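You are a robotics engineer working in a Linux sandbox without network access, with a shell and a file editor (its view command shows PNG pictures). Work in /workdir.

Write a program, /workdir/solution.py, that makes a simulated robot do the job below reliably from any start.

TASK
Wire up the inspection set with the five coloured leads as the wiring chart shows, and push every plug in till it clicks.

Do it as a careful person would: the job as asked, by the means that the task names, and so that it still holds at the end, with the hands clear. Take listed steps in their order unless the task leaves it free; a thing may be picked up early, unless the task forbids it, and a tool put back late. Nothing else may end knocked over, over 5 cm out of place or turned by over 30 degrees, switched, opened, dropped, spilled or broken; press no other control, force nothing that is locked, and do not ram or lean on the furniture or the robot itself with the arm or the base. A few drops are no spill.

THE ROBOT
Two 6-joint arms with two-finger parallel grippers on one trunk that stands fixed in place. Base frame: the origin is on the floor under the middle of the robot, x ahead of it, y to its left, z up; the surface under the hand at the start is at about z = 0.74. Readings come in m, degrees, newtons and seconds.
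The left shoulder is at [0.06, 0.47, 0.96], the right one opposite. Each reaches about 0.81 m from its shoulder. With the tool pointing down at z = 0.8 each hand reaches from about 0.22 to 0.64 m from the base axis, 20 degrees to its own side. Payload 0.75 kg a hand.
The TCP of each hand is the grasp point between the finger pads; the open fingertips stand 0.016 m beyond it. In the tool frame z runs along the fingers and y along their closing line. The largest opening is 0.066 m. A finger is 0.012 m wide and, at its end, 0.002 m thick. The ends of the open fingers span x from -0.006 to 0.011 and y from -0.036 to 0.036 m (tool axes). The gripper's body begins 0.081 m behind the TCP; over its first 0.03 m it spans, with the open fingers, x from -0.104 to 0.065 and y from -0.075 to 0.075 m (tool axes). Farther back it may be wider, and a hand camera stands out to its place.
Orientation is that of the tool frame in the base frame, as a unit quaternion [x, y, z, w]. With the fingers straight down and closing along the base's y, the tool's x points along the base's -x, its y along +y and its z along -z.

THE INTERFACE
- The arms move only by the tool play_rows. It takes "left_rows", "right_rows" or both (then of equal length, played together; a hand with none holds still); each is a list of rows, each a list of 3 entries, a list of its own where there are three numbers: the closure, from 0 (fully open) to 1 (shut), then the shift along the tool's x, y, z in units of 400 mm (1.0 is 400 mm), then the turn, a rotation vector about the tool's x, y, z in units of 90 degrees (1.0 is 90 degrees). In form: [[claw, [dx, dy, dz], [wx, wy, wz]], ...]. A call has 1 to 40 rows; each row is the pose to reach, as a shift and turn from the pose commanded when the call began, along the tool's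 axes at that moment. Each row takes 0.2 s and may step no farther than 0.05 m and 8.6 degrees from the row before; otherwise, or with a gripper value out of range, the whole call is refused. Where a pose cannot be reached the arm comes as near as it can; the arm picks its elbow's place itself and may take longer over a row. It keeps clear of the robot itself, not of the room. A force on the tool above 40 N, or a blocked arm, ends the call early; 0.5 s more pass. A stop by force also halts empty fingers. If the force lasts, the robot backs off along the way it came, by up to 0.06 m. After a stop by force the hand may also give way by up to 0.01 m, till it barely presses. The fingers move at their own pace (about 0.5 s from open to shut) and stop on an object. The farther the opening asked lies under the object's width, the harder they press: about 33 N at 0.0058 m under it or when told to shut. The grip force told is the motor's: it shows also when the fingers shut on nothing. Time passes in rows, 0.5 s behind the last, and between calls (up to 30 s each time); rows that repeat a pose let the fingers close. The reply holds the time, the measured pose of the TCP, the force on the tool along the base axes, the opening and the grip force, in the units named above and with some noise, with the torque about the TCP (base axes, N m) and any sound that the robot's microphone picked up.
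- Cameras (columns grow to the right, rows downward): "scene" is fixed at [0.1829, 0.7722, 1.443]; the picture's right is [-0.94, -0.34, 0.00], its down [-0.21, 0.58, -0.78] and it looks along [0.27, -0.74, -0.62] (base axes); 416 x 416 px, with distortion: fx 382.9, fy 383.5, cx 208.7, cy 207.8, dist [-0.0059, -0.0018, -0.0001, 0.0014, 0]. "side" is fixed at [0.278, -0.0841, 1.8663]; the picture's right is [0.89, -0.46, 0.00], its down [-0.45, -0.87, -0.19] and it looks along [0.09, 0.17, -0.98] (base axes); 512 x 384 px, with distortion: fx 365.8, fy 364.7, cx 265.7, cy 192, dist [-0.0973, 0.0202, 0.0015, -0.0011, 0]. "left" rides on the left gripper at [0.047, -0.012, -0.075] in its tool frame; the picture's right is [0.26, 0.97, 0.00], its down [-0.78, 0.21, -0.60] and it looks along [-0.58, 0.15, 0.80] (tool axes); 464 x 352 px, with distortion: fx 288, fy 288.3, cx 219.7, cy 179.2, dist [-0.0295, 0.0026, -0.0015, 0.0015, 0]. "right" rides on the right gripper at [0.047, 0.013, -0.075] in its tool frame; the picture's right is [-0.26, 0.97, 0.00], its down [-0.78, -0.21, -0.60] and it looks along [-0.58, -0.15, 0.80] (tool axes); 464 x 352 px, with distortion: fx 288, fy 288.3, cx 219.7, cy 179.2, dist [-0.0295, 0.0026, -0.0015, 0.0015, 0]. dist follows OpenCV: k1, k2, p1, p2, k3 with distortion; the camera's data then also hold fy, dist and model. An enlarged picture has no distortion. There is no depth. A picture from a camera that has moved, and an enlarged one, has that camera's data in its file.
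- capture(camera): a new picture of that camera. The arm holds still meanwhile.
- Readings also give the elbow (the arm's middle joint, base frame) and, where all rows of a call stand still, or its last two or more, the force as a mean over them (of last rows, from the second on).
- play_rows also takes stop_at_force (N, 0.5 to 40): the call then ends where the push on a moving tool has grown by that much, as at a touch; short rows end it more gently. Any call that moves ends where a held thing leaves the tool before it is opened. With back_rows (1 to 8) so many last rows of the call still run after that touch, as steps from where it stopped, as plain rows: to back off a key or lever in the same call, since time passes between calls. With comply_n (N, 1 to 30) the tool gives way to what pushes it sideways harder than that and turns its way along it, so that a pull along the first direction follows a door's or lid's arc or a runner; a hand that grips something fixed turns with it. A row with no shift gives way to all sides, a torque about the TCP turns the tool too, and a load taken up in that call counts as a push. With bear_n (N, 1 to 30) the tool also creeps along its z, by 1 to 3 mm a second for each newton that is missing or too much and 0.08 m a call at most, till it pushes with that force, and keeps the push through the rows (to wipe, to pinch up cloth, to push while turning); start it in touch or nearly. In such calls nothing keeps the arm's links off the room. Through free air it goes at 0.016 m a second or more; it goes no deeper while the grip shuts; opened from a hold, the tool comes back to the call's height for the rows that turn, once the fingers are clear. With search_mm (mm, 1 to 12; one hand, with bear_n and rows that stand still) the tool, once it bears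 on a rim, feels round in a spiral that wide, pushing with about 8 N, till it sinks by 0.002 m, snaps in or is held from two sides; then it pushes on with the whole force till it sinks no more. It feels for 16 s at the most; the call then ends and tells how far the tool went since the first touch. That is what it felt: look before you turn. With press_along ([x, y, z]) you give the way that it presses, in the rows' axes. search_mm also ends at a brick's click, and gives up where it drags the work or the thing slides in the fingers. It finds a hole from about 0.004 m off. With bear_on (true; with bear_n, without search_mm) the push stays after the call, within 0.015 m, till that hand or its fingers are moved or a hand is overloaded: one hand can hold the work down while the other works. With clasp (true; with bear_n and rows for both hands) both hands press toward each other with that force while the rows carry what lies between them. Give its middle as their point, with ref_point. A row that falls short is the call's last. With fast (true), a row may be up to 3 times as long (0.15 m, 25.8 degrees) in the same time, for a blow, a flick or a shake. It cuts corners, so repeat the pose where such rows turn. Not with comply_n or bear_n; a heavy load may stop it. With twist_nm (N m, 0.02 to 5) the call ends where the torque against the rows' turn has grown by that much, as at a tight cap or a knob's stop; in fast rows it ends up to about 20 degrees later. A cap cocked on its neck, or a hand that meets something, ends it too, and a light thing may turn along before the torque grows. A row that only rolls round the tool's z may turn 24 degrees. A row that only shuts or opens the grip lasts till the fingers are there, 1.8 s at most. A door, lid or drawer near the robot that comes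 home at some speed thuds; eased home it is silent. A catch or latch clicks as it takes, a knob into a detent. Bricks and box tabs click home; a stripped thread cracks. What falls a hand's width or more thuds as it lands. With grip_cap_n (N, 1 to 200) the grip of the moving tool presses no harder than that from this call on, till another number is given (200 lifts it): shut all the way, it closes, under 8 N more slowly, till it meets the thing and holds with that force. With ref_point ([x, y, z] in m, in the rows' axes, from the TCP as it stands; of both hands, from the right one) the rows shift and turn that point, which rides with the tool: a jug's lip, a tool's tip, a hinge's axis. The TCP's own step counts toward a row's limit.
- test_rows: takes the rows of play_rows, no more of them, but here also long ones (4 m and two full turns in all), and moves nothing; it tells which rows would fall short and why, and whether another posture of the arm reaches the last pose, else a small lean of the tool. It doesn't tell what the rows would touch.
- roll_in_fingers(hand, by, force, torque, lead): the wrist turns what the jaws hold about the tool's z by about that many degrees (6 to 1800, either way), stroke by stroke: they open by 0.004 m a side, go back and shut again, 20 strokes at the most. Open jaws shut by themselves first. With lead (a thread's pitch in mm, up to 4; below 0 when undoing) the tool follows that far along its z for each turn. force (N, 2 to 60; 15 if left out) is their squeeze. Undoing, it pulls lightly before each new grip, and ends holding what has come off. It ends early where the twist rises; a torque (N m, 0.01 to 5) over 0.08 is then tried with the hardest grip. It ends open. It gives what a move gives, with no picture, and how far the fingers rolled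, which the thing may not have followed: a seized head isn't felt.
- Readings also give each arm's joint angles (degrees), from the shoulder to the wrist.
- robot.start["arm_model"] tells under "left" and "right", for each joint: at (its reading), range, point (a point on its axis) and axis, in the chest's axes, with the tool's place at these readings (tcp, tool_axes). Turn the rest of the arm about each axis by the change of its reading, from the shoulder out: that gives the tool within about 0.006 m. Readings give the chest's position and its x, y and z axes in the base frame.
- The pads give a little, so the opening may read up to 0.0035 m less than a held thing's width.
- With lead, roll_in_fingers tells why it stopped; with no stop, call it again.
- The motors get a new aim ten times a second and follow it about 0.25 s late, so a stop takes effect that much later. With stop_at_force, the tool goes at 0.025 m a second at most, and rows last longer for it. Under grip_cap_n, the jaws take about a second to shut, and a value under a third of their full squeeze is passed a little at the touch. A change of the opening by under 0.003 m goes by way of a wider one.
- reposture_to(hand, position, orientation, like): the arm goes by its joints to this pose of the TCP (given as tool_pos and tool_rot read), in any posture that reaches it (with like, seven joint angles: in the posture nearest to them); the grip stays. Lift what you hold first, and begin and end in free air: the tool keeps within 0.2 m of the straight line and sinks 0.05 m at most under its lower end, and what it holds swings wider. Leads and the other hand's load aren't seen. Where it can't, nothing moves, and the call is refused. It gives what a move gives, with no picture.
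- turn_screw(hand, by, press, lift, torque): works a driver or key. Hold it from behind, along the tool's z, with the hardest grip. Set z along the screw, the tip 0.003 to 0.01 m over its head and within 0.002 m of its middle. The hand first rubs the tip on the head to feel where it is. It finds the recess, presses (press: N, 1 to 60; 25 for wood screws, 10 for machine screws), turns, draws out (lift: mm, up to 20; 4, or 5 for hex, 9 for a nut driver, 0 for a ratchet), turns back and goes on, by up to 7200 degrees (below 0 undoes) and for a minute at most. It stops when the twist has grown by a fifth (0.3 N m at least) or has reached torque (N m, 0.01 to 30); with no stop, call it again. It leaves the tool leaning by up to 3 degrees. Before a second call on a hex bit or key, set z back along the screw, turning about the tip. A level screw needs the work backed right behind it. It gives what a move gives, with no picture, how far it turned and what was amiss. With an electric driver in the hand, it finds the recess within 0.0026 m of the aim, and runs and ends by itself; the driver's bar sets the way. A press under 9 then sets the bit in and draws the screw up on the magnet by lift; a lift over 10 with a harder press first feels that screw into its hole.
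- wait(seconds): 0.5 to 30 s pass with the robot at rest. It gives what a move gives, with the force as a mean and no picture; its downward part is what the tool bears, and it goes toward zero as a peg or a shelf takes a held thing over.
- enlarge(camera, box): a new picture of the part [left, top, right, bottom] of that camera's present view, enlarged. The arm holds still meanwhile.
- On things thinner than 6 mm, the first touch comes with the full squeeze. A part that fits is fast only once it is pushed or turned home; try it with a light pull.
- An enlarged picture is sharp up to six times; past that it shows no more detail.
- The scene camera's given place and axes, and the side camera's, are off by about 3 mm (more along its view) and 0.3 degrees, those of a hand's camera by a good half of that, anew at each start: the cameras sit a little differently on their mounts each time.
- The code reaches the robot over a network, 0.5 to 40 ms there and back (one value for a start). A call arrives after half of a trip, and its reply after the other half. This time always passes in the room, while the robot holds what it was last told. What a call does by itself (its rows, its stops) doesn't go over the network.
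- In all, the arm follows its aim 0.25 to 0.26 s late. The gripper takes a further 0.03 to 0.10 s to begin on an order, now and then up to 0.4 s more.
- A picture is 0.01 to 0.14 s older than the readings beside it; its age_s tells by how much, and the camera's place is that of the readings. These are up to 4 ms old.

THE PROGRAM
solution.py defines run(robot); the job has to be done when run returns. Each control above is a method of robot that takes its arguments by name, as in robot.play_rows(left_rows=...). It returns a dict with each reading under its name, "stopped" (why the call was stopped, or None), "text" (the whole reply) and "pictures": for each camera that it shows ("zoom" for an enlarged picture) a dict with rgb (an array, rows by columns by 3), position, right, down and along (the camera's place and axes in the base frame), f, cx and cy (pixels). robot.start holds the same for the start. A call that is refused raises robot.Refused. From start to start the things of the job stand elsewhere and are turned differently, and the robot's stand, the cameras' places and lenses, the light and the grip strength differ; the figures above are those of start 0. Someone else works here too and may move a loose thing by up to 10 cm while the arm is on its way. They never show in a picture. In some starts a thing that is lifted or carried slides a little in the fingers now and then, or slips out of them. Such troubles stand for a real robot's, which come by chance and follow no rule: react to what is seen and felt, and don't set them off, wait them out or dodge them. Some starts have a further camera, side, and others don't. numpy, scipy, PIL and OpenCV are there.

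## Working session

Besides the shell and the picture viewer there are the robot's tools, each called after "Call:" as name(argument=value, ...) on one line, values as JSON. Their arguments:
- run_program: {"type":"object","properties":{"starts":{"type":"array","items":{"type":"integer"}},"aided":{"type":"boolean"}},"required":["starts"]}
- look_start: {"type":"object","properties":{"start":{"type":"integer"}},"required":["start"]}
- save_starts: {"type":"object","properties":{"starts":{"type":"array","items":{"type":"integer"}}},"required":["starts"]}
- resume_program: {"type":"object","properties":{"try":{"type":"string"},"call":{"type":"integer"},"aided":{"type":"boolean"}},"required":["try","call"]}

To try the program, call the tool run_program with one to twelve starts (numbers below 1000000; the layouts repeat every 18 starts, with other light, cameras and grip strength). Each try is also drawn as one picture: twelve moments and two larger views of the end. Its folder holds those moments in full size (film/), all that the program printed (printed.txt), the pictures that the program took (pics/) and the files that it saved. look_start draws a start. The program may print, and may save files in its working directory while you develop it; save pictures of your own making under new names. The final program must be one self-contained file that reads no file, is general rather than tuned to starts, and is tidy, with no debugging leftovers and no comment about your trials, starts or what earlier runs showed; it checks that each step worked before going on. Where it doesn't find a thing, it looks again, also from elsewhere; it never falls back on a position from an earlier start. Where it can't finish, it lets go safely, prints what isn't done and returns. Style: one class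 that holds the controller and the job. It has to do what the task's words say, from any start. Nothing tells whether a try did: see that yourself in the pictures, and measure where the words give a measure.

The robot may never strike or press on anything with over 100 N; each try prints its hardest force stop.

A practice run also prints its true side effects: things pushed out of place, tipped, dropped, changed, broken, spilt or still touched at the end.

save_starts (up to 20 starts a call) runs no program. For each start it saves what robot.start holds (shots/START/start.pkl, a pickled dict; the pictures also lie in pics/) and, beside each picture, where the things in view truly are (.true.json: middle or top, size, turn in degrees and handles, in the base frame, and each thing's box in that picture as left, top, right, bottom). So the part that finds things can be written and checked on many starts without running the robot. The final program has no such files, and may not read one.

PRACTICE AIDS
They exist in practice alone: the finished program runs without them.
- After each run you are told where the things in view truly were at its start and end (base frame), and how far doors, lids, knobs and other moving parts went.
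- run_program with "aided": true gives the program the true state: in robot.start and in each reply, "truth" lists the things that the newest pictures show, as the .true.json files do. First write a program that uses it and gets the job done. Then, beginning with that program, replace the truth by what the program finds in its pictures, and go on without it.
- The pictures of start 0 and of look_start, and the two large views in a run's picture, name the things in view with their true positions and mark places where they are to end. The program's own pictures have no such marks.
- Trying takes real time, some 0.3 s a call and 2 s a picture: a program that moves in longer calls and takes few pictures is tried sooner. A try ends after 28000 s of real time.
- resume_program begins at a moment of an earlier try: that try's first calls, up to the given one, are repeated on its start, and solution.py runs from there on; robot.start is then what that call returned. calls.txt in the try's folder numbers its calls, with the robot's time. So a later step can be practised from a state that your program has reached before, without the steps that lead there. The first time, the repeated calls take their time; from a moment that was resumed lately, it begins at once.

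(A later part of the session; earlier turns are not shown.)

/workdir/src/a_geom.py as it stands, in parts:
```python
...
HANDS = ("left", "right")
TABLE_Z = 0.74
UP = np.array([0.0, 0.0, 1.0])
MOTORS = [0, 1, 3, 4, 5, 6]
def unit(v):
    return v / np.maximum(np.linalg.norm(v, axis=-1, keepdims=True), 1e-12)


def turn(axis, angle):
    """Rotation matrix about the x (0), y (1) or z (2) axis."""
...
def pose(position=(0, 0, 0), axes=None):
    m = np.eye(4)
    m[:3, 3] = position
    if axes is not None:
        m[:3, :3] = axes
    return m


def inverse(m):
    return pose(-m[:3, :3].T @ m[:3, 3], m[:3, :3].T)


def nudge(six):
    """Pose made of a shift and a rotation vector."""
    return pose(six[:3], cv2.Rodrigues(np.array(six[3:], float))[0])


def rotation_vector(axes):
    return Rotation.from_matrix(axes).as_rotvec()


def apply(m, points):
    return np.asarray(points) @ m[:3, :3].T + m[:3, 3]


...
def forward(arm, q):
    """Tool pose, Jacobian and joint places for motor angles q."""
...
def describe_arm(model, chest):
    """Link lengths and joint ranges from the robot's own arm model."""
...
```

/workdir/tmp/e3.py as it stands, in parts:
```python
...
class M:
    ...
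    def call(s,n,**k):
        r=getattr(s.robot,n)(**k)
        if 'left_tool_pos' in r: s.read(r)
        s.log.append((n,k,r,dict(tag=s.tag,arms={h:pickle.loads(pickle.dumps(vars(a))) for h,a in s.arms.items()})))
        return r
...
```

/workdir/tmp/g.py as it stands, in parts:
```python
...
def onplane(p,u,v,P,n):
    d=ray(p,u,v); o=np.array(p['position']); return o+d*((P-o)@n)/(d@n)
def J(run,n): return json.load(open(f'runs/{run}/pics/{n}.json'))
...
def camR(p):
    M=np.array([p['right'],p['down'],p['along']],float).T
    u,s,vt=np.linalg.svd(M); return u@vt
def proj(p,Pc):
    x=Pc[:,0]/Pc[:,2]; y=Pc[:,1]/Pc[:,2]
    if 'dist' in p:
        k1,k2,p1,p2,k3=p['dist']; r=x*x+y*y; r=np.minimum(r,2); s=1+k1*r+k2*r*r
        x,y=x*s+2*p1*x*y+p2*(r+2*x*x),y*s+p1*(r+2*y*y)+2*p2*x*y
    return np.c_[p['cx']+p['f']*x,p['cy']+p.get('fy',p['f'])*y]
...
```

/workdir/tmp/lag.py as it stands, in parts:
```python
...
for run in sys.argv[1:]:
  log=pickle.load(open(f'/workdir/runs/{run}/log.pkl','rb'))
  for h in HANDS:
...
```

View /workdir/tmp/a.png

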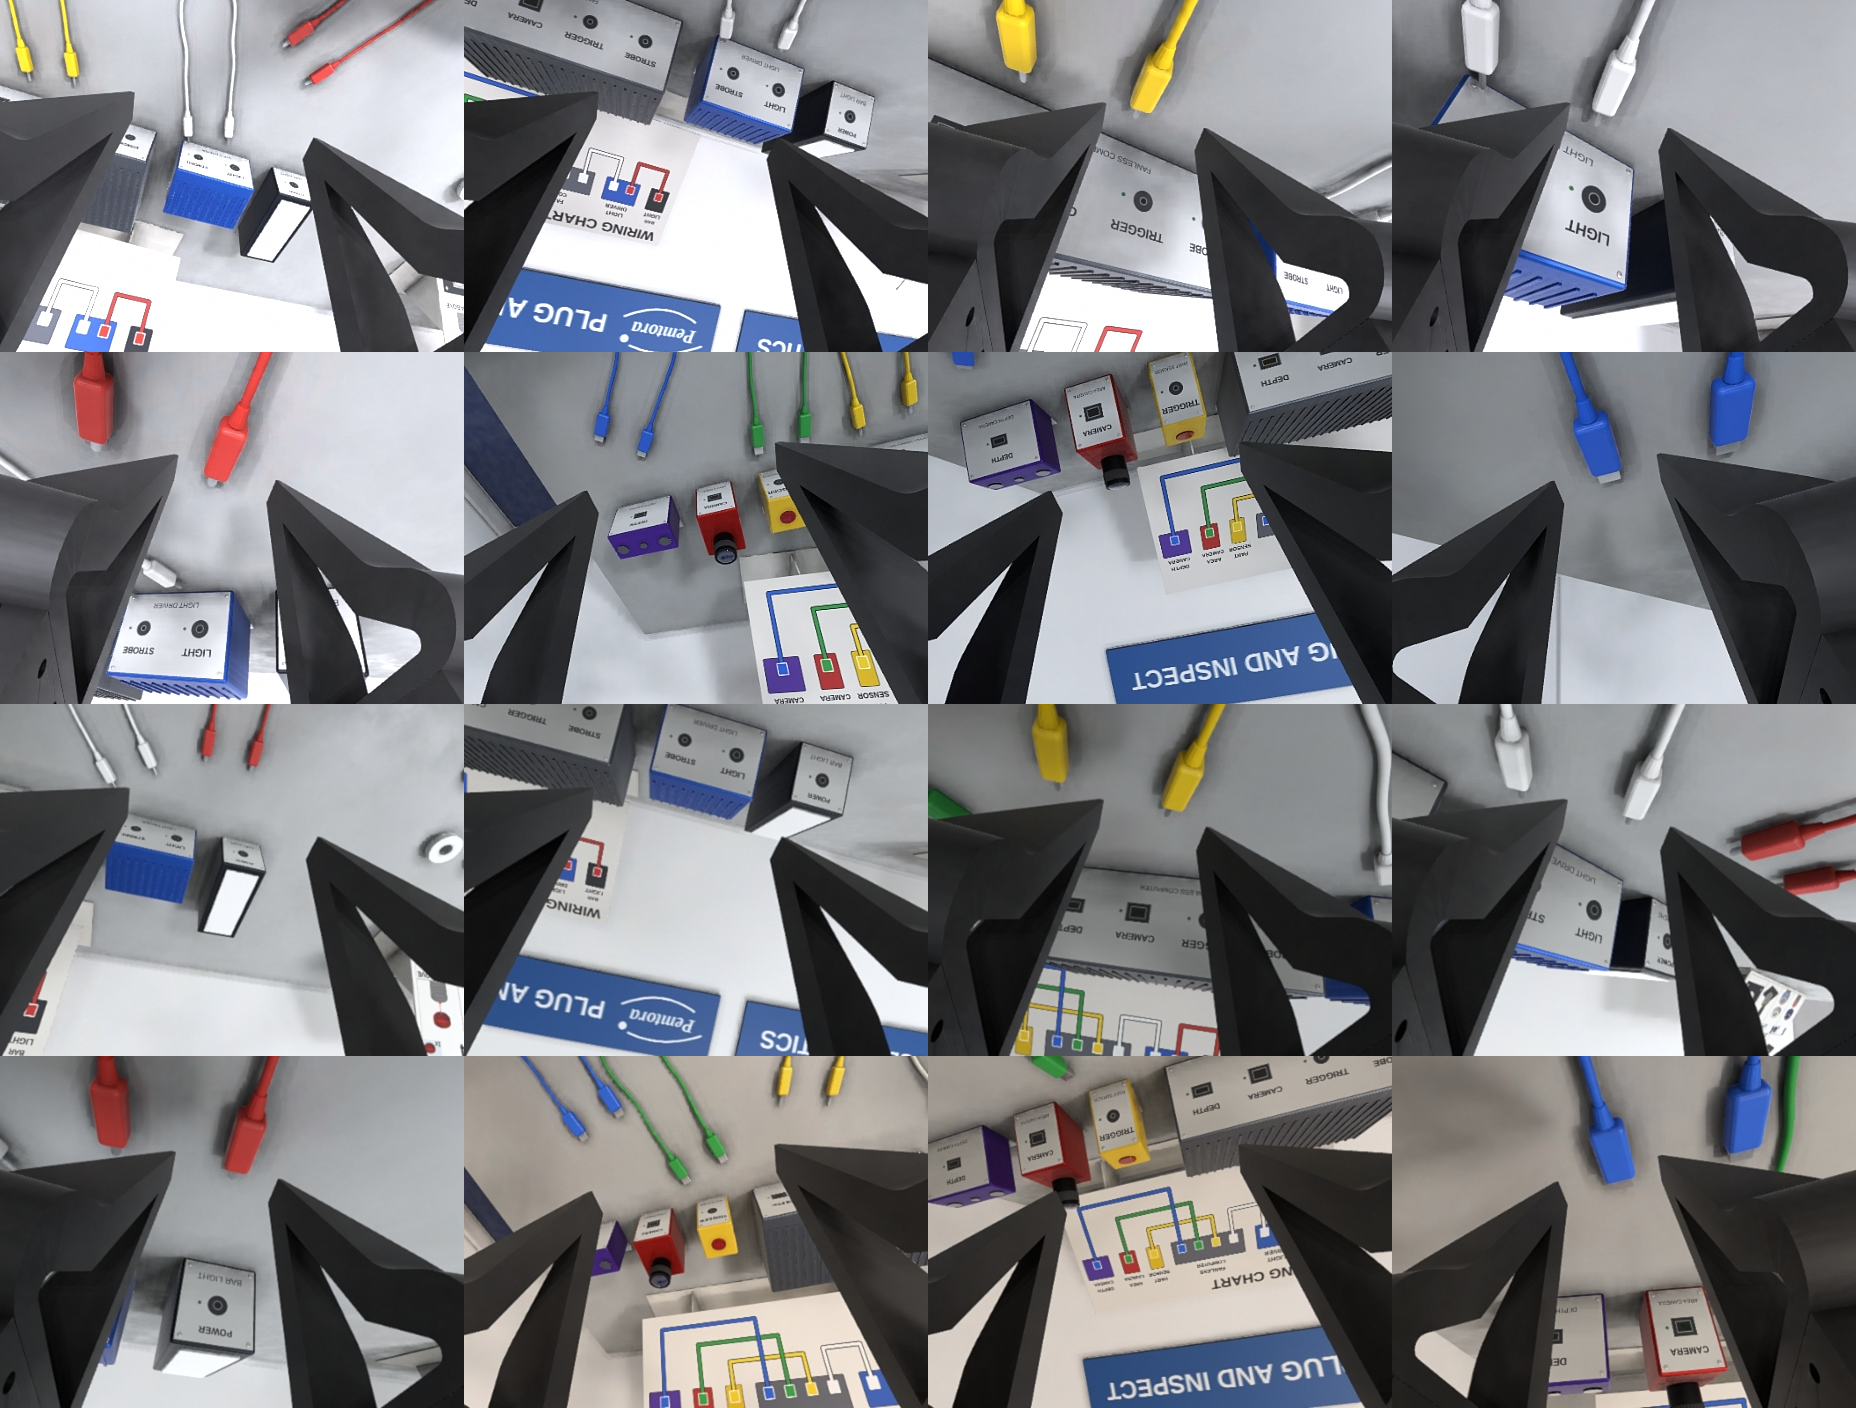

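```bash
cd /workdir; python3 - <<'E'
import sys; sys.path.insert(0,'tmp')
from g import *
p=dict(J('004_start0','052_right'))
p.update(position=[0.0472,0.0125,-0.0753],right=[-0.2558,0.9667,-0.0005],down=[-0.7755,-0.2059,-0.597],along=[-0.577,-0.152,0.8023])
for y,pts in((-0.033,[(125,137),(135,158),(102,352),(120,250)]),(0.033,[(311,90),(312,120),(445,352),(380,240)])):
    for uv in pts: print(y,uv,onplane(p,*uv,np.array([0,y,0]),np.array([0,1.,0]))*1000)
for y,pts in((-0.0182,[(163,129),(171,152),(158,352)]),(0.0182,[(266,102),(268,130),(357,352)])):
    for uv in pts: print(y,uv,onplane(p,*uv,np.array([0,y,0]),np.array([0,1.,0]))*1000)
import glob
# mean silhouettes
ims={}
for f in glob.glob('runs/007*/log.pkl'):
    for n,k,r,m in pickle.load(open(f,'rb')):
        if n=='capture':
            g=r['pictures'][k['camera']]['rgb'].max(2); ims.setdefault((k['camera'],m['arms'][k['camera']]['claw']),[]).append(g)
out=[np.percentile(np.array(v),85,axis=0).astype(np.uint8) for k,v in sorted(ims.items())]
cv2.imwrite('tmp/sil.png',np.vstack([np.hstack(out[:2]),np.hstack(out[2:])]))
P=np.array([[0.006,0,0.016],[-0.006,0,0.016],[-0.019,0,-0.045],[0.02,0,-0.045], [0.006,0.004,0.016],[-0.006,0.004,0.016],[0.016,0.035,-0.022],[0.02,0.07,-0.03],[-0.019,0.07,-0.045]])
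im=cv2.cvtColor(cv2.imread('tmp/sil.png',0),cv2.COLOR_GRAY2BGR)
for j,w in enumerate((0.033,0.0182)):
  for hi,sg in enumerate((-1,1)):
    for s in(1,-1):
        Q=(P+[0,w,0])*[1,s,1]; q=proj(p,(Q-p['position'])@camR(p))
        if sg<0: q[:,0]=2*p['cx']-q[:,0]
        sub=im[hi*352:hi*352+352,j*464:j*464+464]; t=sub.copy()
        cv2.polylines(t,[cv2.convexHull(q.round().astype(np.int32))],True,(0,0,255),1); sub[:]=t
cv2.imwrite('tmp/a.png',cv2.resize(im,None,fx=1.3,fy=1.3))
E
```

```text
-0.033 (125, 137) [  8.1568 -33.      16.491 ]
-0.033 (135, 158) [ -0.6848 -33.      15.9088]
-0.033 (102, 352) [-15.8842 -33.     -46.0821]
-0.033 (120, 250) [-10.045 -33.    -20.17 ]
0.033 (311, 90) [ 8.1434 33.     17.0255]
0.033 (312, 120) [-3.8162 33.     19.139 ]
0.033 (445, 352) [ -4.8715  33.     -57.4133]
0.033 (380, 240) [ -5.2041  33.     -35.4016]
-0.0182 (163, 129) [  8.0622 -18.2     15.376 ]
-0.0182 (171, 152) [ -0.5084 -18.2     13.6766]
-0.0182 (158, 352) [-15.2799 -18.2    -47.6875]
0.0182 (266, 102) [ 7.3638 18.2    18.1301]
0.0182 (268, 130) [-14.1568  18.2     38.4822]
0.0182 (357, 352) [ 12.0208  18.2    -62.2011]
```

View /workdir/tmp/a.png

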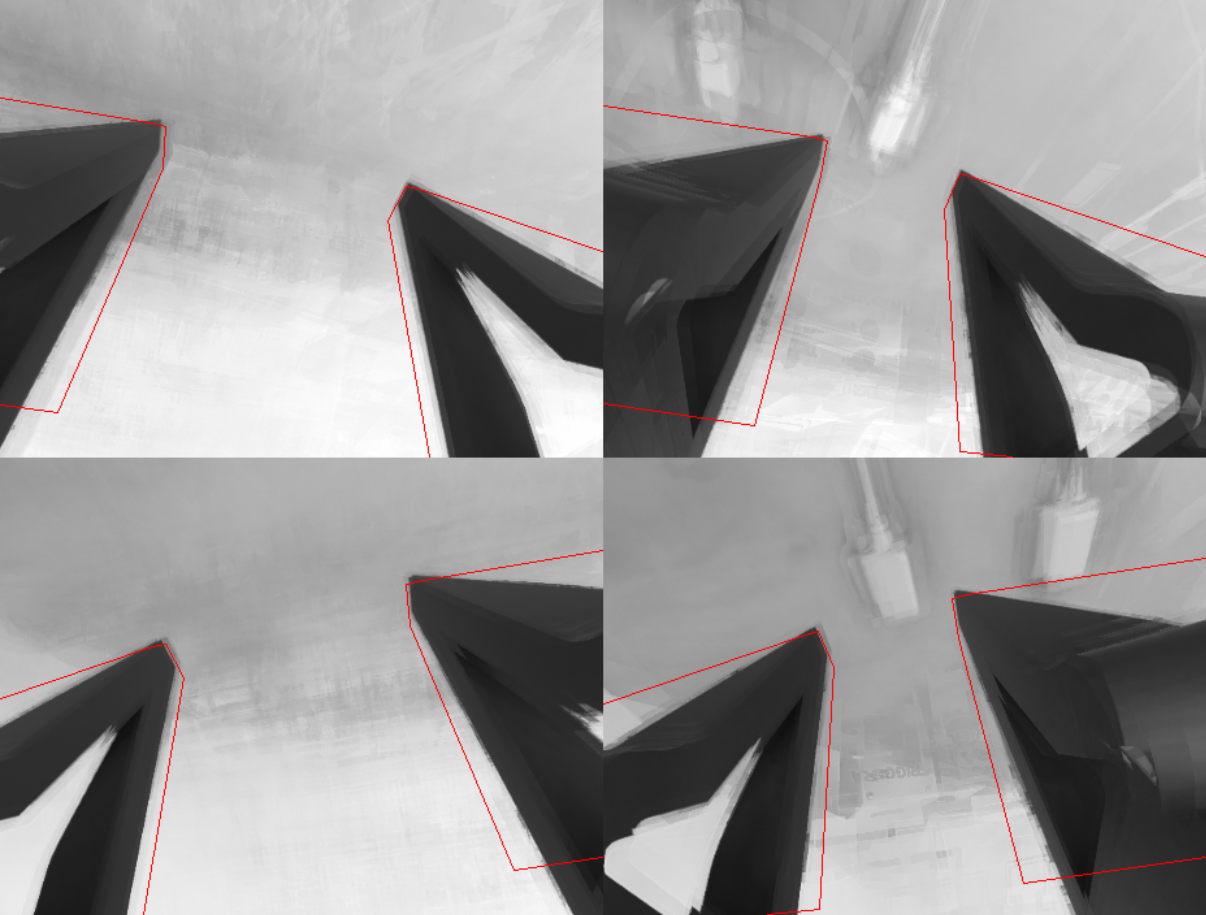

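```bash
cd /workdir; cat > src/b_vision.py <<'E'


# The inspection set from the robot's left to its right: width, height and depth of each housing, and
# each socket's place on the face (to the left of the middle) with the lead that the chart gives it.
DEVICES = (
    ("bar light", 0.068, 0.073, 0.16, ((0.0, "red"),)),
    ("light driver", 0.118, 0.083, 0.10, ((0.03, "red"), (-0.03, "white"))),
    ("computer", 0.248, 0.088, 0.15, ((0.09, "white"), (0.03, "yellow"), (-0.03, "green"), (-0.09, "blue"))),
    ("part sensor", 0.048, 0.078, 0.06, ((0.0, "yellow"),)),
    ("area camera", 0.058, 0.078, 0.07, ((0.0, "green"),)),
    ("depth camera", 0.098, 0.078, 0.05, ((0.0, "blue"),)),
)
DEVICE_GAP = 0.0425
PLATE_RIM = 0.002
SOCKET_HEIGHT = 0.039
LAMP_OFFSET = -0.0156
BEZELS = {"red": (0.0085,), "white": (0.0075,), "yellow": (0.0075,),
          "green": (0.0105, 0.0085), "blue": (0.0106, 0.0066)}
SOCKETS = [SimpleNamespace(device=i, name=device[0], offset=offset, colour=colour)
           for i, device in enumerate(DEVICES) for offset, colour in device[4]]

# Corners of a hull round one finger: tool x, distance outward from its pad, tool z.
FINGER = np.array([[0.009, 0, 0.017], [-0.002, 0, 0.017], [-0.019, 0, -0.062], [0.018, 0, -0.05],
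                   [0.009, 0.003, 0.017], [0.015, 0.035, -0.022], [0.02, 0.09, -0.04], [-0.019, 0.09, -0.062]])

# The estimate: for each arm its joints' zero errors, sag, loose play and the camera's seat; then the row.
ZERO, SAG, PLAY, SEAT = np.arange(6), np.arange(6, 12), np.arange(12, 18), np.arange(18, 24)
ARM_STATES = 24
ROW = 2 * ARM_STATES + np.arange(4 + 3 * len(DEVICES))
PLAY_SPREAD = np.radians([0.25, 0.2, 0.2, 0.3, 0.3, 0.3])
ARM_SPREAD = np.r_[np.radians([1.5, 1.5, 1.5, 2, 2, 2]), np.radians([0.001, 0.8, 0.8, 0.5, 0.8, 0.001]), PLAY_SPREAD,
                   [0.0012] * 3, np.radians([0.2] * 3)]
ROW_SPREAD = np.r_[0.03, 0.12, 0.05, 0.006, [0.002, 0.002, 0.01] * len(DEVICES)]


def project(view, points):
    """Pixels of points given in the camera's frame."""
    x, y = (points[:, :2] / np.maximum(points[:, 2:], 0.005)).T
    k1, k2, p1, p2, k3 = view.dist
    r = np.minimum(x * x + y * y, 2.0)
    s = 1 + r * (k1 + r * (k2 + r * k3))
    u = x * s + 2 * p1 * x * y + p2 * (r + 2 * x * x)
    v = y * s + 2 * p2 * x * y + p1 * (r + 2 * y * y)
    return np.c_[view.cx + view.fx * u, view.cy + view.fy * v]


def sample(image, pixels, order=1):
    return map_coordinates(image, [pixels[..., 1], pixels[..., 0]], order=order, mode="nearest")


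def in_clear(view, pixels, clear=None):
    """Which pixels lie in the picture and aren't hidden by the fingers."""
    clear = view.clear if clear is None else clear
    inside = (pixels > 1).all(-1) & (pixels < np.array(clear.shape[::-1]) - 2).all(-1)
    return inside & (sample(clear, pixels, 0) > 0)


def resample(view, camera, origin, across, down, shape):
    """The picture laid flat on a plane, and where it is seen. across and down are one cell's steps."""
    rows, columns = np.mgrid[:shape[0], :shape[1]]
    points = apply(inverse(camera), origin + columns.reshape(-1, 1) * across + rows.reshape(-1, 1) * down)
    pixels = project(view, points)
    seen = (in_clear(view, pixels) & (points[:, 2] > 0.02)).reshape(shape)
    grid = np.clip(pixels, -9, 9999).reshape(*shape, 2).astype(np.float32)
    return cv2.remap(view.rgb, grid, None, cv2.INTER_LINEAR, borderMode=cv2.BORDER_REPLICATE), seen


def peaks(score, radius, floor, most):
    """Rows and columns of the highest local maxima."""
    top = cv2.dilate(score, np.ones((2 * radius + 1,) * 2, np.uint8))
    found = np.argwhere((score >= top) & (score > floor))
    kept = []
    for spot in found[np.argsort(-score[tuple(found.T)])][:20 * most]:
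        if all(np.abs(spot - other).max() > radius for other in kept):
            kept.append(spot)
    return kept[:most]


def best_step(strength, steps, reach):
    """Offset and height of the peak in each row of strength, preferring those near zero."""
    rows = np.arange(len(strength))
    last = len(steps) - 2
    j = np.argmax(strength * np.exp(-0.5 * (steps / reach[:, None]) ** 2), 1).clip(1, last)
    for _ in range(3):
        j = (j + (strength[rows, j + 1] > strength[rows, j]) - (strength[rows, j - 1] > strength[rows, j])).clip(1, last)
    a, b, c = strength[rows, j - 1], strength[rows, j], strength[rows, j + 1]
    return steps[j] + (steps[1] - steps[0]) * np.clip(0.5 * (a - c) / (a - 2 * b + c - 1e-9), -0.5, 0.5), b


def picture_normals(view, points, tangents, outward):
    """Pixels of edge points (camera frame), the edge's unit normal there, and pixels per mm across it."""
    pixels = project(view, points)
    along = project(view, points + 0.001 * tangents) - pixels
    normals = unit(np.c_[along[:, 1], -along[:, 0]])
    scale = ((project(view, points + 0.001 * outward) - pixels) * normals).sum(1)
    return pixels, normals * np.sign(scale)[:, None], np.abs(scale)


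def face_outline():
    """Light-to-dark edges of the plates: device, socket (or -1), place and normal as (left, up)."""
    edges = []
    for i, (_, width, height, _, _) in enumerate(DEVICES):
        half, top = width / 2 - PLATE_RIM, height - PLATE_RIM
        for u in np.linspace(0.004 - half, half - 0.004, int(width / 0.005)):
            edges += [(i, -1, u, top, 0, 1), (i, -1, u, PLATE_RIM, 0, -1)]
        for v in np.linspace(0.007, top - 0.005, 13):
            edges += [(i, -1, half, v, 1, 0), (i, -1, -half, v, -1, 0)]
    for k, socket in enumerate(SOCKETS):
        bezel = BEZELS[socket.colour]
        ring = [(np.cos(t), np.sin(t)) for t in np.arange(24) * np.pi / 12]
        if len(bezel) == 1:
            rim = [(bezel[0] * c, bezel[0] * s, -c, -s) for c, s in ring]
        else:
            rim = [edge for t in np.linspace(-0.8, 0.8, 6) for s in (1, -1)
                   for edge in ((t * bezel[0], s * bezel[1], 0, -s), (s * bezel[0], t * bezel[1], -s, 0))]
        edges += [(socket.device, k, socket.offset + u, SOCKET_HEIGHT + v, a, b) for u, v, a, b in rim]
    edges = np.array(edges)
    flat = np.zeros((len(edges), 1))
    return SimpleNamespace(device=edges[:, 0].astype(int), socket=edges[:, 1].astype(int),
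                           place=np.hstack([flat, edges[:, 2:4]]), normal=np.hstack([flat, edges[:, 4:6]]))


def device_frames(state):
    """Pose of each device: origin at the foot of its face, x into it, y to the left."""
    x, y, heading, gap = state[ROW[:4]]
    widths = np.array([device[1] for device in DEVICES])
    places = -(np.cumsum(widths + gap) - widths / 2)
    row = pose([x, y, TABLE_Z], turn(2, heading))
    return np.array([row @ pose([dx, place + dy, 0], turn(2, spin))
                     for place, (dx, dy, spin) in zip(places - places[2], state[ROW[4:]].reshape(-1, 3))])


def socket_frames(state):
    frames = device_frames(state)
    return np.array([frames[s.device] @ pose([0, s.offset, SOCKET_HEIGHT]) for s in SOCKETS])


def on_devices(state, devices, points):
    frames = device_frames(state)[devices]
    return np.einsum("nij,nj->ni", frames[:, :3, :3], points) + frames[:, :3, 3]


def joint_errors(arm, q, state):
    """How far each joint truly stands from its motor's reading."""
    tool, jacobian, places = forward(arm, q)
    masses = ((places[2], 0.9, 2), (places[3], 0.8, 3), (0.5 * (places[3] + tool[:3, 3]), 1.0, 6))
    load = np.zeros(6)
    for place, mass, carriers in masses:
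        load[:carriers] += mass * (np.cross(place - places, -UP) * jacobian[3:].T).sum(1)[:carriers]
    own = state[arm.states]
    return own[ZERO] + own[PLAY] + own[SAG] * load / [1, 0.7, 0.4, 0.05, 0.05, 1]


def true_tool(arm, q, state):
    return forward(arm, q + joint_errors(arm, q, state))[0]


def slopes(function, values, which):
    """Value of a function and its derivatives by some of its arguments."""
    base = function(values)
    columns = []
    for i in which:
        moved = values.copy()
        moved[i] += 1e-5
        columns.append((function(moved) - base) / 1e-5)
    return base, np.stack(columns, -1)


def robust_update(misfit, start, prior, cov, which, noise, rounds=3):
    """Gauss-Newton steps on a Gaussian prior and misfits with outliers; gives values and covariance."""
    values = start.copy()
    for _ in range(rounds):
        error, part = slopes(misfit, values, which)
        jacobian = np.zeros((len(error), len(values)))
        jacobian[:, which] = part
        step = np.zeros(len(values))
        for lenience in (9, 4, 1, 1):
            weight = 1 / (noise ** 2 + (error + jacobian @ step) ** 2 / (2 * lenience))
            gain = np.linalg.inv(np.eye(len(values)) + cov @ (jacobian.T * weight) @ jacobian)
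            step = gain @ (prior - values - cov @ (jacobian.T @ (weight * error)))
        values = values + step
    after = gain @ cov
    return values, (after + after.T) / 2
E
cat > src/c_est.py <<'E'


class Wiring:
    def __init__(self, robot):
        self.robot = robot
        start = robot.start
        self.arms = {}
        for i, hand in enumerate(HANDS):
            arm = describe_arm(start["arm_model"][hand], np.array(start["chest position"]))
            arm.hand, arm.states = hand, i * ARM_STATES + np.arange(ARM_STATES)
            self.arms[hand] = arm
        self.read(start)
        for hand, arm in self.arms.items():
            arm.mount = inverse(forward(arm, arm.q)[0]) @ self.camera_as_read(start["pictures"][hand])
            arm.seen_at = arm.q
        self.state = np.zeros(ROW[-1] + 1)
        self.state[ROW[:4]] = 0.555, 0.0, 0.0, DEVICE_GAP
        self.cov = np.diag(np.r_[ARM_SPREAD, ARM_SPREAD, ROW_SPREAD] ** 2)
        self.outline = face_outline()
        self.seated = set()

    def read(self, reply):
        """Takes the motors' angles from a reply, sharpened by the tool pose that it gives."""
        self.reply = reply
        for hand, arm in self.arms.items():
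            q = np.radians(np.array(reply[hand + "_joint angles"])[MOTORS])
            tool, jacobian, _ = forward(arm, q)
            spin = rotation_vector(Rotation.from_quat(reply[hand + "_tool_rot"]).as_matrix() @ tool[:3, :3].T)
            weights = np.array([10, 10, 10, 1, 1, 1])
            scaled = jacobian * weights[:, None]
            error = weights * np.r_[reply[hand + "_tool_pos"] - tool[:3, 3], spin]
            arm.q = q + np.linalg.solve(scaled.T @ scaled + 2 * np.eye(6), scaled.T @ error)
            arm.width = reply[hand + "_width"]

    # ---------------------------------------------------------------- pictures

    @staticmethod
    def camera_as_read(picture):
        u, _, vt = np.linalg.svd(np.array([picture["right"], picture["down"], picture["along"]]).T)
        return pose(picture["position"], u @ vt)

    def make_view(self, arm, picture):
        view = SimpleNamespace(arm=arm, q=arm.q, rgb=np.ascontiguousarray(picture["rgb"]), fx=picture["f"],
                               fy=picture.get("fy", picture["f"]), cx=picture["cx"], cy=picture["cy"],
                               dist=picture.get("dist", np.zeros(5)))
        view.from_tool = inverse(forward(arm, arm.q)[0]) @ self.camera_as_read(picture)
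        view.grey = cv2.GaussianBlur(view.rgb.min(2).astype(np.float32), (0, 0), 0.7)
        view.clear = np.ones(view.grey.shape, np.uint8)
        to_camera = inverse(self.seat(arm))
        for side in (1, -1):
            hull = project(view, apply(to_camera, (FINGER + [0, arm.width / 2, 0]) * [1, side, 1]))
            cv2.fillConvexPoly(view.clear, cv2.convexHull(np.clip(hull, -9e3, 9e3).round().astype(np.int32)), 0)
        margin = int(round(view.fx / 100))
        view.clear = cv2.erode(view.clear, np.ones((2 * margin + 1,) * 2, np.uint8))
        return view

    def seat(self, arm):
        """The hand camera's pose in the tool frame."""
        return arm.mount @ nudge(self.state[arm.states[SEAT]])

    def camera(self, view, state=None):
        state = self.state if state is None else state
        return true_tool(view.arm, view.q, state) @ view.from_tool @ nudge(state[view.arm.states[SEAT]])

    def loosen(self, arm):
        """The joints' play is forgotten as the arm moves on."""
        keep = np.exp(-np.abs(arm.q - arm.seen_at).max() / 0.15 - 0.02)
        play = arm.states[PLAY]
        self.state[play] *= keep
        self.cov[play] *= keep
        self.cov[:, play] *= keep
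        self.cov[play, play] += (1 - keep ** 2) * PLAY_SPREAD ** 2
        arm.seen_at = arm.q

    def socket_pixels(self, view, state):
        return project(view, apply(inverse(self.camera(view, state)), socket_frames(state)[:, :3, 3]))

    def socket_spots(self, view):
        """Places on the row's plane where a dark patch lies within a light ring."""
        frame = device_frames(self.state)[2]
        camera = self.camera(view)
        cell = 0.001
        middle = apply(inverse(frame), camera[:3, 3])[1]
        origin = apply(frame, [0, middle + 0.45, SOCKET_HEIGHT + 0.08])
        across, down = -cell * frame[:3, 1], -cell * UP
        flat, seen = resample(view, camera, origin, across, down, (160, 900))
        light = np.log(flat.min(2).astype(np.float32) + 15)
        core = cv2.dilate(cv2.blur(light, (5, 5)), np.ones((3, 5), np.uint8))
        around = cv2.blur(light, (3, 3))
        ring = [(int(round(13 * np.sin(t))), int(round(15 * np.cos(t)))) for t in (np.arange(12) + 0.5) * np.pi / 6]
        rings = np.sort([np.roll(around, shift, (0, 1)) for shift in ring], 0)
        score = (rings[1] - core) * cv2.erode(seen.astype(np.uint8), np.ones((17, 21), np.uint8))
        spots = []
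        for row, column in peaks(score, 10, 0.25, 12):
            patch = light[max(row - 13, 0):row + 14, max(column - 14, 0):column + 15]
            weight = np.clip(rings[1, row, column] - 0.15 - patch, 0, 0.3) + 1e-9
            rows, columns = np.mgrid[:patch.shape[0], :patch.shape[1]]
            row, column = (max(row - 13, 0) + np.average(rows, weights=weight),
                           max(column - 14, 0) + np.average(columns, weights=weight))
            spots.append(origin + column * across + row * down)
        return np.array(spots).reshape(-1, 3)

    def match_spots(self, view, spots, start):
        """Pairs spots with sockets in the most likely way; gives its score and the estimate it leads to."""
        which = np.r_[view.arm.states, ROW]
        expected, jacobian = slopes(lambda s: self.socket_pixels(view, s), start, which)
        empty = [k for k in range(len(SOCKETS)) if k not in self.seated]
        best = (0.0, start)
        for seed in [(k, j) for k in empty for j in range(len(spots))]:
            step, cov = (self.state - start)[which], self.cov[np.ix_(which, which)]
            pairs = np.zeros((len(SOCKETS), len(spots)), bool)
            pairs[seed] = True
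            free = np.zeros_like(pairs)
            free[empty] = True
            score = 0.0
            while pairs.any():
                spread = jacobian @ cov @ jacobian.transpose(0, 2, 1) + np.eye(2) * (view.fx / 200) ** 2
                misses = spots[None] - (expected + jacobian @ step)[:, None]
                cost = np.where(pairs, np.einsum("kji,kil,kjl->kj", misses, np.linalg.inv(spread), misses), np.inf)
                k, j = np.unravel_index(np.argmin(cost), cost.shape)
                if cost[k, j] > 14 or np.abs(spots[j] - expected[k]).max() > 0.3 * view.fx:
                    break
                gain = cov @ jacobian[k].T @ np.linalg.inv(spread[k])
                step, cov = step + gain @ misses[k, j], cov - gain @ jacobian[k] @ cov
                score += 1 - cost[k, j] / 16
                free[k], free[:, j] = False, False
                pairs = free
            if score > best[0]:
                best = (score, start.copy())
                best[1][which] += step
        return best

    def plate_edges(self, view, state, reach_mm):
        """Which outline points are in sight, and of those found: index, pixel and normal."""
        outline = self.outline
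        to_camera = inverse(self.camera(view, state))
        points = apply(to_camera, on_devices(state, outline.device, outline.place))
        outward = apply(to_camera, on_devices(state, outline.device, outline.place + outline.normal)) - points
        tangents = np.cross(outward, to_camera[:3, :3] @ device_frames(state)[2][:3, 0])
        pixels, normals, scale = picture_normals(view, points, tangents, outward)
        sight = (points[:, 2] > 0.03) & (scale > 0.4) & ~np.isin(outline.socket, list(self.seated))
        index = np.flatnonzero(sight & in_clear(view, pixels + 2 * normals) & in_clear(view, pixels - 3 * normals))
        if len(index) < 8:
            return 0, index[:0], pixels[:0], normals[:0]
        pixels, normals = pixels[index], normals[index]
        steps = np.arange(-16, 16.1, 0.5)
        profile = sample(view.grey, pixels[:, None] + normals[:, None] * steps[:, None])
        reach = np.clip(scale[index] * reach_mm, 1.2, 9)
        offset, strength = best_step(profile[:, :-2] - profile[:, 2:], steps[1:-1], reach)
        found = pixels + normals * offset[:, None]
        light = sample(view.grey, found - 2 * normals)
        level = np.percentile(light, 70)
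        good = (strength > 0.05 * level) & (light > 0.62 * level) & (np.abs(offset) < 1.6 * reach)
        good &= in_clear(view, found)
        return len(index), index[good], found[good], normals[good]

    def fit_plates(self, view, state, reaches=(3, 2, 1.2, 0.8)):
        """Fits the plates' edges from a first guess; gives a score, the estimate and its covariance."""
        which = np.r_[view.arm.states, ROW]
        noise = 0.5 + view.fx / 800
        for reach in reaches:
            sought, index, found, normals = self.plate_edges(view, state, reach)
            if len(index) < 10:
                return -np.inf, None, None
            devices, places = self.outline.device[index], self.outline.place[index]

            def misfit(s):
                points = apply(inverse(self.camera(view, s)), on_devices(s, devices, places))
                return ((project(view, points) - found) * normals).sum(1)

            state, cov = robust_update(misfit, state, self.state, self.cov, which, noise, rounds=1)
        hits = (np.abs(misfit(state)) < noise).sum()
        view.hits, view.sought = hits, sought
        return hits - 0.5 * sought, state, cov

    def study_plates(self, view):
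        """Corrects the estimate of the arm and of the row by the face plates in a picture."""
        self.loosen(view.arm)
        places = self.socket_spots(view)
        spots = project(view, apply(inverse(self.camera(view)), places))
        starts = [self.state]
        if self.cov[ROW[1], ROW[1]] > 0.03 ** 2:
            shifts = (places[:, 1, None] - socket_frames(self.state)[:, 1, 3]).ravel()
            starts = [self.state + shift * (np.arange(len(self.state)) == ROW[1])
                      for shift in np.unique(np.round(shifts[np.abs(shifts) < 0.35] / 0.04)) * 0.04]
        matches = sorted((self.match_spots(view, spots, start) for start in starts), key=lambda match: -match[0])
        guesses = []
        for _, guess in matches:
            if len(guesses) < 4 and all(abs(guess[ROW[1]] - other[ROW[1]]) > 0.02 for other in guesses):
                guesses.append(guess)
        fits = [self.fit_plates(view, guess) for guess in guesses]
        score, state, cov = max(fits, key=lambda fit: fit[0], default=(-np.inf, None, None))
        view.score = score
        if score < 5:
            return False
        self.state, self.cov = state, cov
        return True
E
cat > tmp/off.py <<'E'
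import pickle,sys,glob,time,json
for f in sorted(glob.glob('/workdir/src/*.py')): exec(open(f).read())
np.set_printoptions(precision=2,suppress=True,linewidth=200)
def load(run): return pickle.load(open(f'/workdir/runs/{run}/log.pkl','rb'))
def replay(run):
    log=load(run); W=Wiring(SimpleNamespace(start=log[0][2]))
    for i,(n,k,r,m) in enumerate(log[1:],1):
        if 'left_tool_pos' in r: W.read(r)
        if n in('capture','enlarge') and k['camera'] in HANDS:
            yield W,W.make_view(W.arms[k['camera']],r['pictures'][k['camera'] if n=='capture' else 'zoom']),m,i,r
def draw(W,v,pts=None):
    im=v.rgb[...,::-1].copy(); o=W.outline
    P=apply(inverse(W.camera(v)),on_devices(W.state,o.device,o.place)); q=project(v,P)
    for p in q[in_clear(v,q)&(P[:,2]>.02)]: cv2.circle(im,(int(round(p[0])),int(round(p[1]))),1,(0,0,255),-1)
    return im
def sheet(ims,cols,out='/workdir/tmp/a.png',scale=1):
    h=max(i.shape[0] for i in ims); w=max(i.shape[1] for i in ims); M=np.zeros((-(-len(ims)//cols)*h,cols*w,3),np.uint8)
    for k,i in enumerate(ims): M[k//cols*h:k//cols*h+i.shape[0],k%cols*w:k%cols*w+i.shape[1]]=i
    cv2.imwrite(out,M if scale==1 else cv2.resize(M,None,fx=scale,fy=scale,interpolation=cv2.INTER_AREA if scale<1 else cv2.INTER_CUBIC))
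E
cat > tmp/t1.py <<'E'
exec(open('/workdir/tmp/off.py').read())
for run in sys.argv[1:]:
    out=[];t=time.time(); ims=[]
    for W,v,m,i,r in replay(run):
        if m['tag']=='high': continue
        s0=W.state.copy(); c0=W.camera(v); v.hits=v.sought=0
        ok=W.study_plates(v); out.append(f"{m['tag'][0]}{v.hits}/{v.sought}{'' if ok else '!'}")
        ims.append(draw(W,v))
    print(run,'%.0fs'%(time.time()-t),' '.join(out)); print('   row',W.state[ROW[:4]]*[1000,1000,57.3,1000],(W.state[ROW[4:]].reshape(-1,3)*[1000,1000,57.3]).T.round(1).tolist())
E
python3 tmp/t1.py 006_start1 006_start2 007_start{3,4,5,6,8,11,14,17}
```

```text
006_start1 8s r140/384 f163/171 f159/164 f93/115 f76/82 f109/109 f123/123 p89/91 p89/89 p45/60 r296/298 f147/147 f157/157 f91/92 f51/51 f91/91 f90/90 p86/90 p61/61
   row [542.58  52.01   0.03  40.66] [[-0.1, -0.2, 0.1, 0.1, 0.0, 0.0], [-3.8, 2.9, 2.0, 0.7, -0.4, -1.4], [-0.1, 0.1, 0.0, -0.2, -0.0, 0.1]]
006_start2 8s r170/394 f189/189 f157/160 f123/127 f93/97 f110/113 f125/125 p69/71 p54/57 p20/21 r78/192! f176/177 f157/157 f25/25 f0/0! f61/61 f102/102 p71/71 p73/73
   row [546.1  146.55  -0.87  41.79] [[0.1, 0.1, 0.1, -0.0, -0.2, -0.1], [-0.0, 0.1, 0.0, -0.0, -0.1, 0.1], [-0.0, 0.1, -0.0, 0.0, -0.0, 0.1]]
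007_start3 9s r159/339 f193/193 f148/150 f98/98 f81/83 f113/114 f130/130 f112/112 p76/82 p64/64 p17/17 r329/334 f165/168 f161/162 f98/99 f51/51 f91/92 f110/110 f109/109 p63/68 p0/0!
   row [546.11  58.99   0.38  41.81] [[-0.1, -0.1, 0.0, 0.0, 0.0, 0.1], [-0.1, 0.1, 0.1, -0.1, -0.1, 0.1], [-0.2, 0.0, 0.0, -0.0, -0.0, 0.1]]
007_start4 9s r100/387 f124/127 f119/126 f100/137 f76/76 f96/115 f121/122 f100/102 p66/67 p37/37 p20/31! r265/269 f207/211 f182/182 f80/80 f64/64 f87/87 f126/126 f114/114 p65/65 p87/90
   row [542.32  51.63   0.14  40.7 ] [[-0.2, -0.2, 0.2, 0.1, 0.1, 0.0], [-3.7, 2.9, 1.9, 0.7, -0.4, -1.4], [-0.2, 0.2, 0.0, -0.3, -0.0, 0.0]]
007_start5 10s r84/407 f178/183 f162/172 f103/106 f76/76 f109/109 f132/134 f88/88 p61/61 p59/59 p94/101 r279/282 f207/210 f174/174 f93/93 f55/55 f96/96 f141/141 f115/115 p46/47 p0/0!
   row [547.47  53.22  -0.12  41.86] [[0.0, -0.1, -0.1, -0.0, 0.1, 0.1], [-0.0, 0.0, 0.0, -0.1, -0.0, 0.1], [-0.1, 0.1, 0.0, -0.1, 0.0, 0.1]]
007_start6 10s r69/462 f156/156 f128/140 f82/90 f0/0! f80/87 f117/117 f109/116 p73/73 p80/89 p73/76 r356/367 f162/162 f173/173 f75/78 f95/95 f112/112 f128/128 f108/109 p63/64 p65/67
   row [544.51 -47.53  -0.16  41.76] [[-0.3, 0.1, 0.3, 0.2, -0.0, -0.2], [0.0, -0.0, -0.0, -0.1, -0.0, 0.1], [0.0, 0.2, 0.0, -0.0, -0.1, -0.1]]
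007_start8 12s r111/366 f205/205 f158/158 f105/106 f77/78 f110/110 f136/136 f113/113 p62/62 p72/72 p107/110 r294/299 f162/162 f163/163 f91/91 f62/62 f99/99 f110/110 f108/108 p104/105 p54/54
   row [547.43  58.36   0.05  41.69] [[-0.5, -0.3, 0.1, 0.2, 0.3, 0.3], [0.1, 0.0, -0.1, -0.1, -0.1, 0.2], [-0.2, 0.2, 0.1, -0.3, -0.5, 0.0]]
007_start11 15s r33/168 f249/249 f166/183 f89/95 f13/17! f99/99 f145/145 f112/113 p62/64 p83/89 p76/76 r328/330 f180/180 f182/182 f99/99 f82/82 f96/96 f135/136 f113/113 p43/44 p74/75
   row [543.67 -45.37  -0.24  41.71] [[-0.1, -0.1, -0.0, 0.1, 0.1, 0.1], [-0.0, 0.1, 0.0, -0.1, -0.0, 0.1], [-0.1, 0.0, 0.0, -0.2, 0.0, -0.0]]
007_start14 14s r119/294 f119/120 f128/128 f123/123 f81/93 f99/99 f96/96 f108/108 p110/110 p107/114 p0/0! r205/208 f162/162 f139/139 f28/28 f0/0! f67/67 f103/103 f114/114 p55/55 p74/75
   row [541.75 151.29   0.08  41.65] [[0.6, -0.3, -0.0, 0.1, -0.1, -0.2], [-0.2, 0.2, 0.1, 0.1, -0.0, -0.1], [-0.1, 0.2, 0.1, 0.0, -0.0, -0.0]]
007_start17 16s r141/411 f160/160 f149/152 f85/85 f15/15 f100/100 f97/97 f125/125 p88/88 p79/79 p76/76 r346/359 f169/169 f169/170 f87/88 f91/94 f92/93 f120/123 f113/113 p35/35 p70/71
   row [542.54 -53.38  -0.9   41.84] [[-0.1, -0.1, 0.1, 0.1, -0.0, -0.1], [-0.0, 0.0, 0.0, -0.1, -0.0, 0.1], [-0.1, 0.0, 0.0, -0.1, -0.0, 0.1]]
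```

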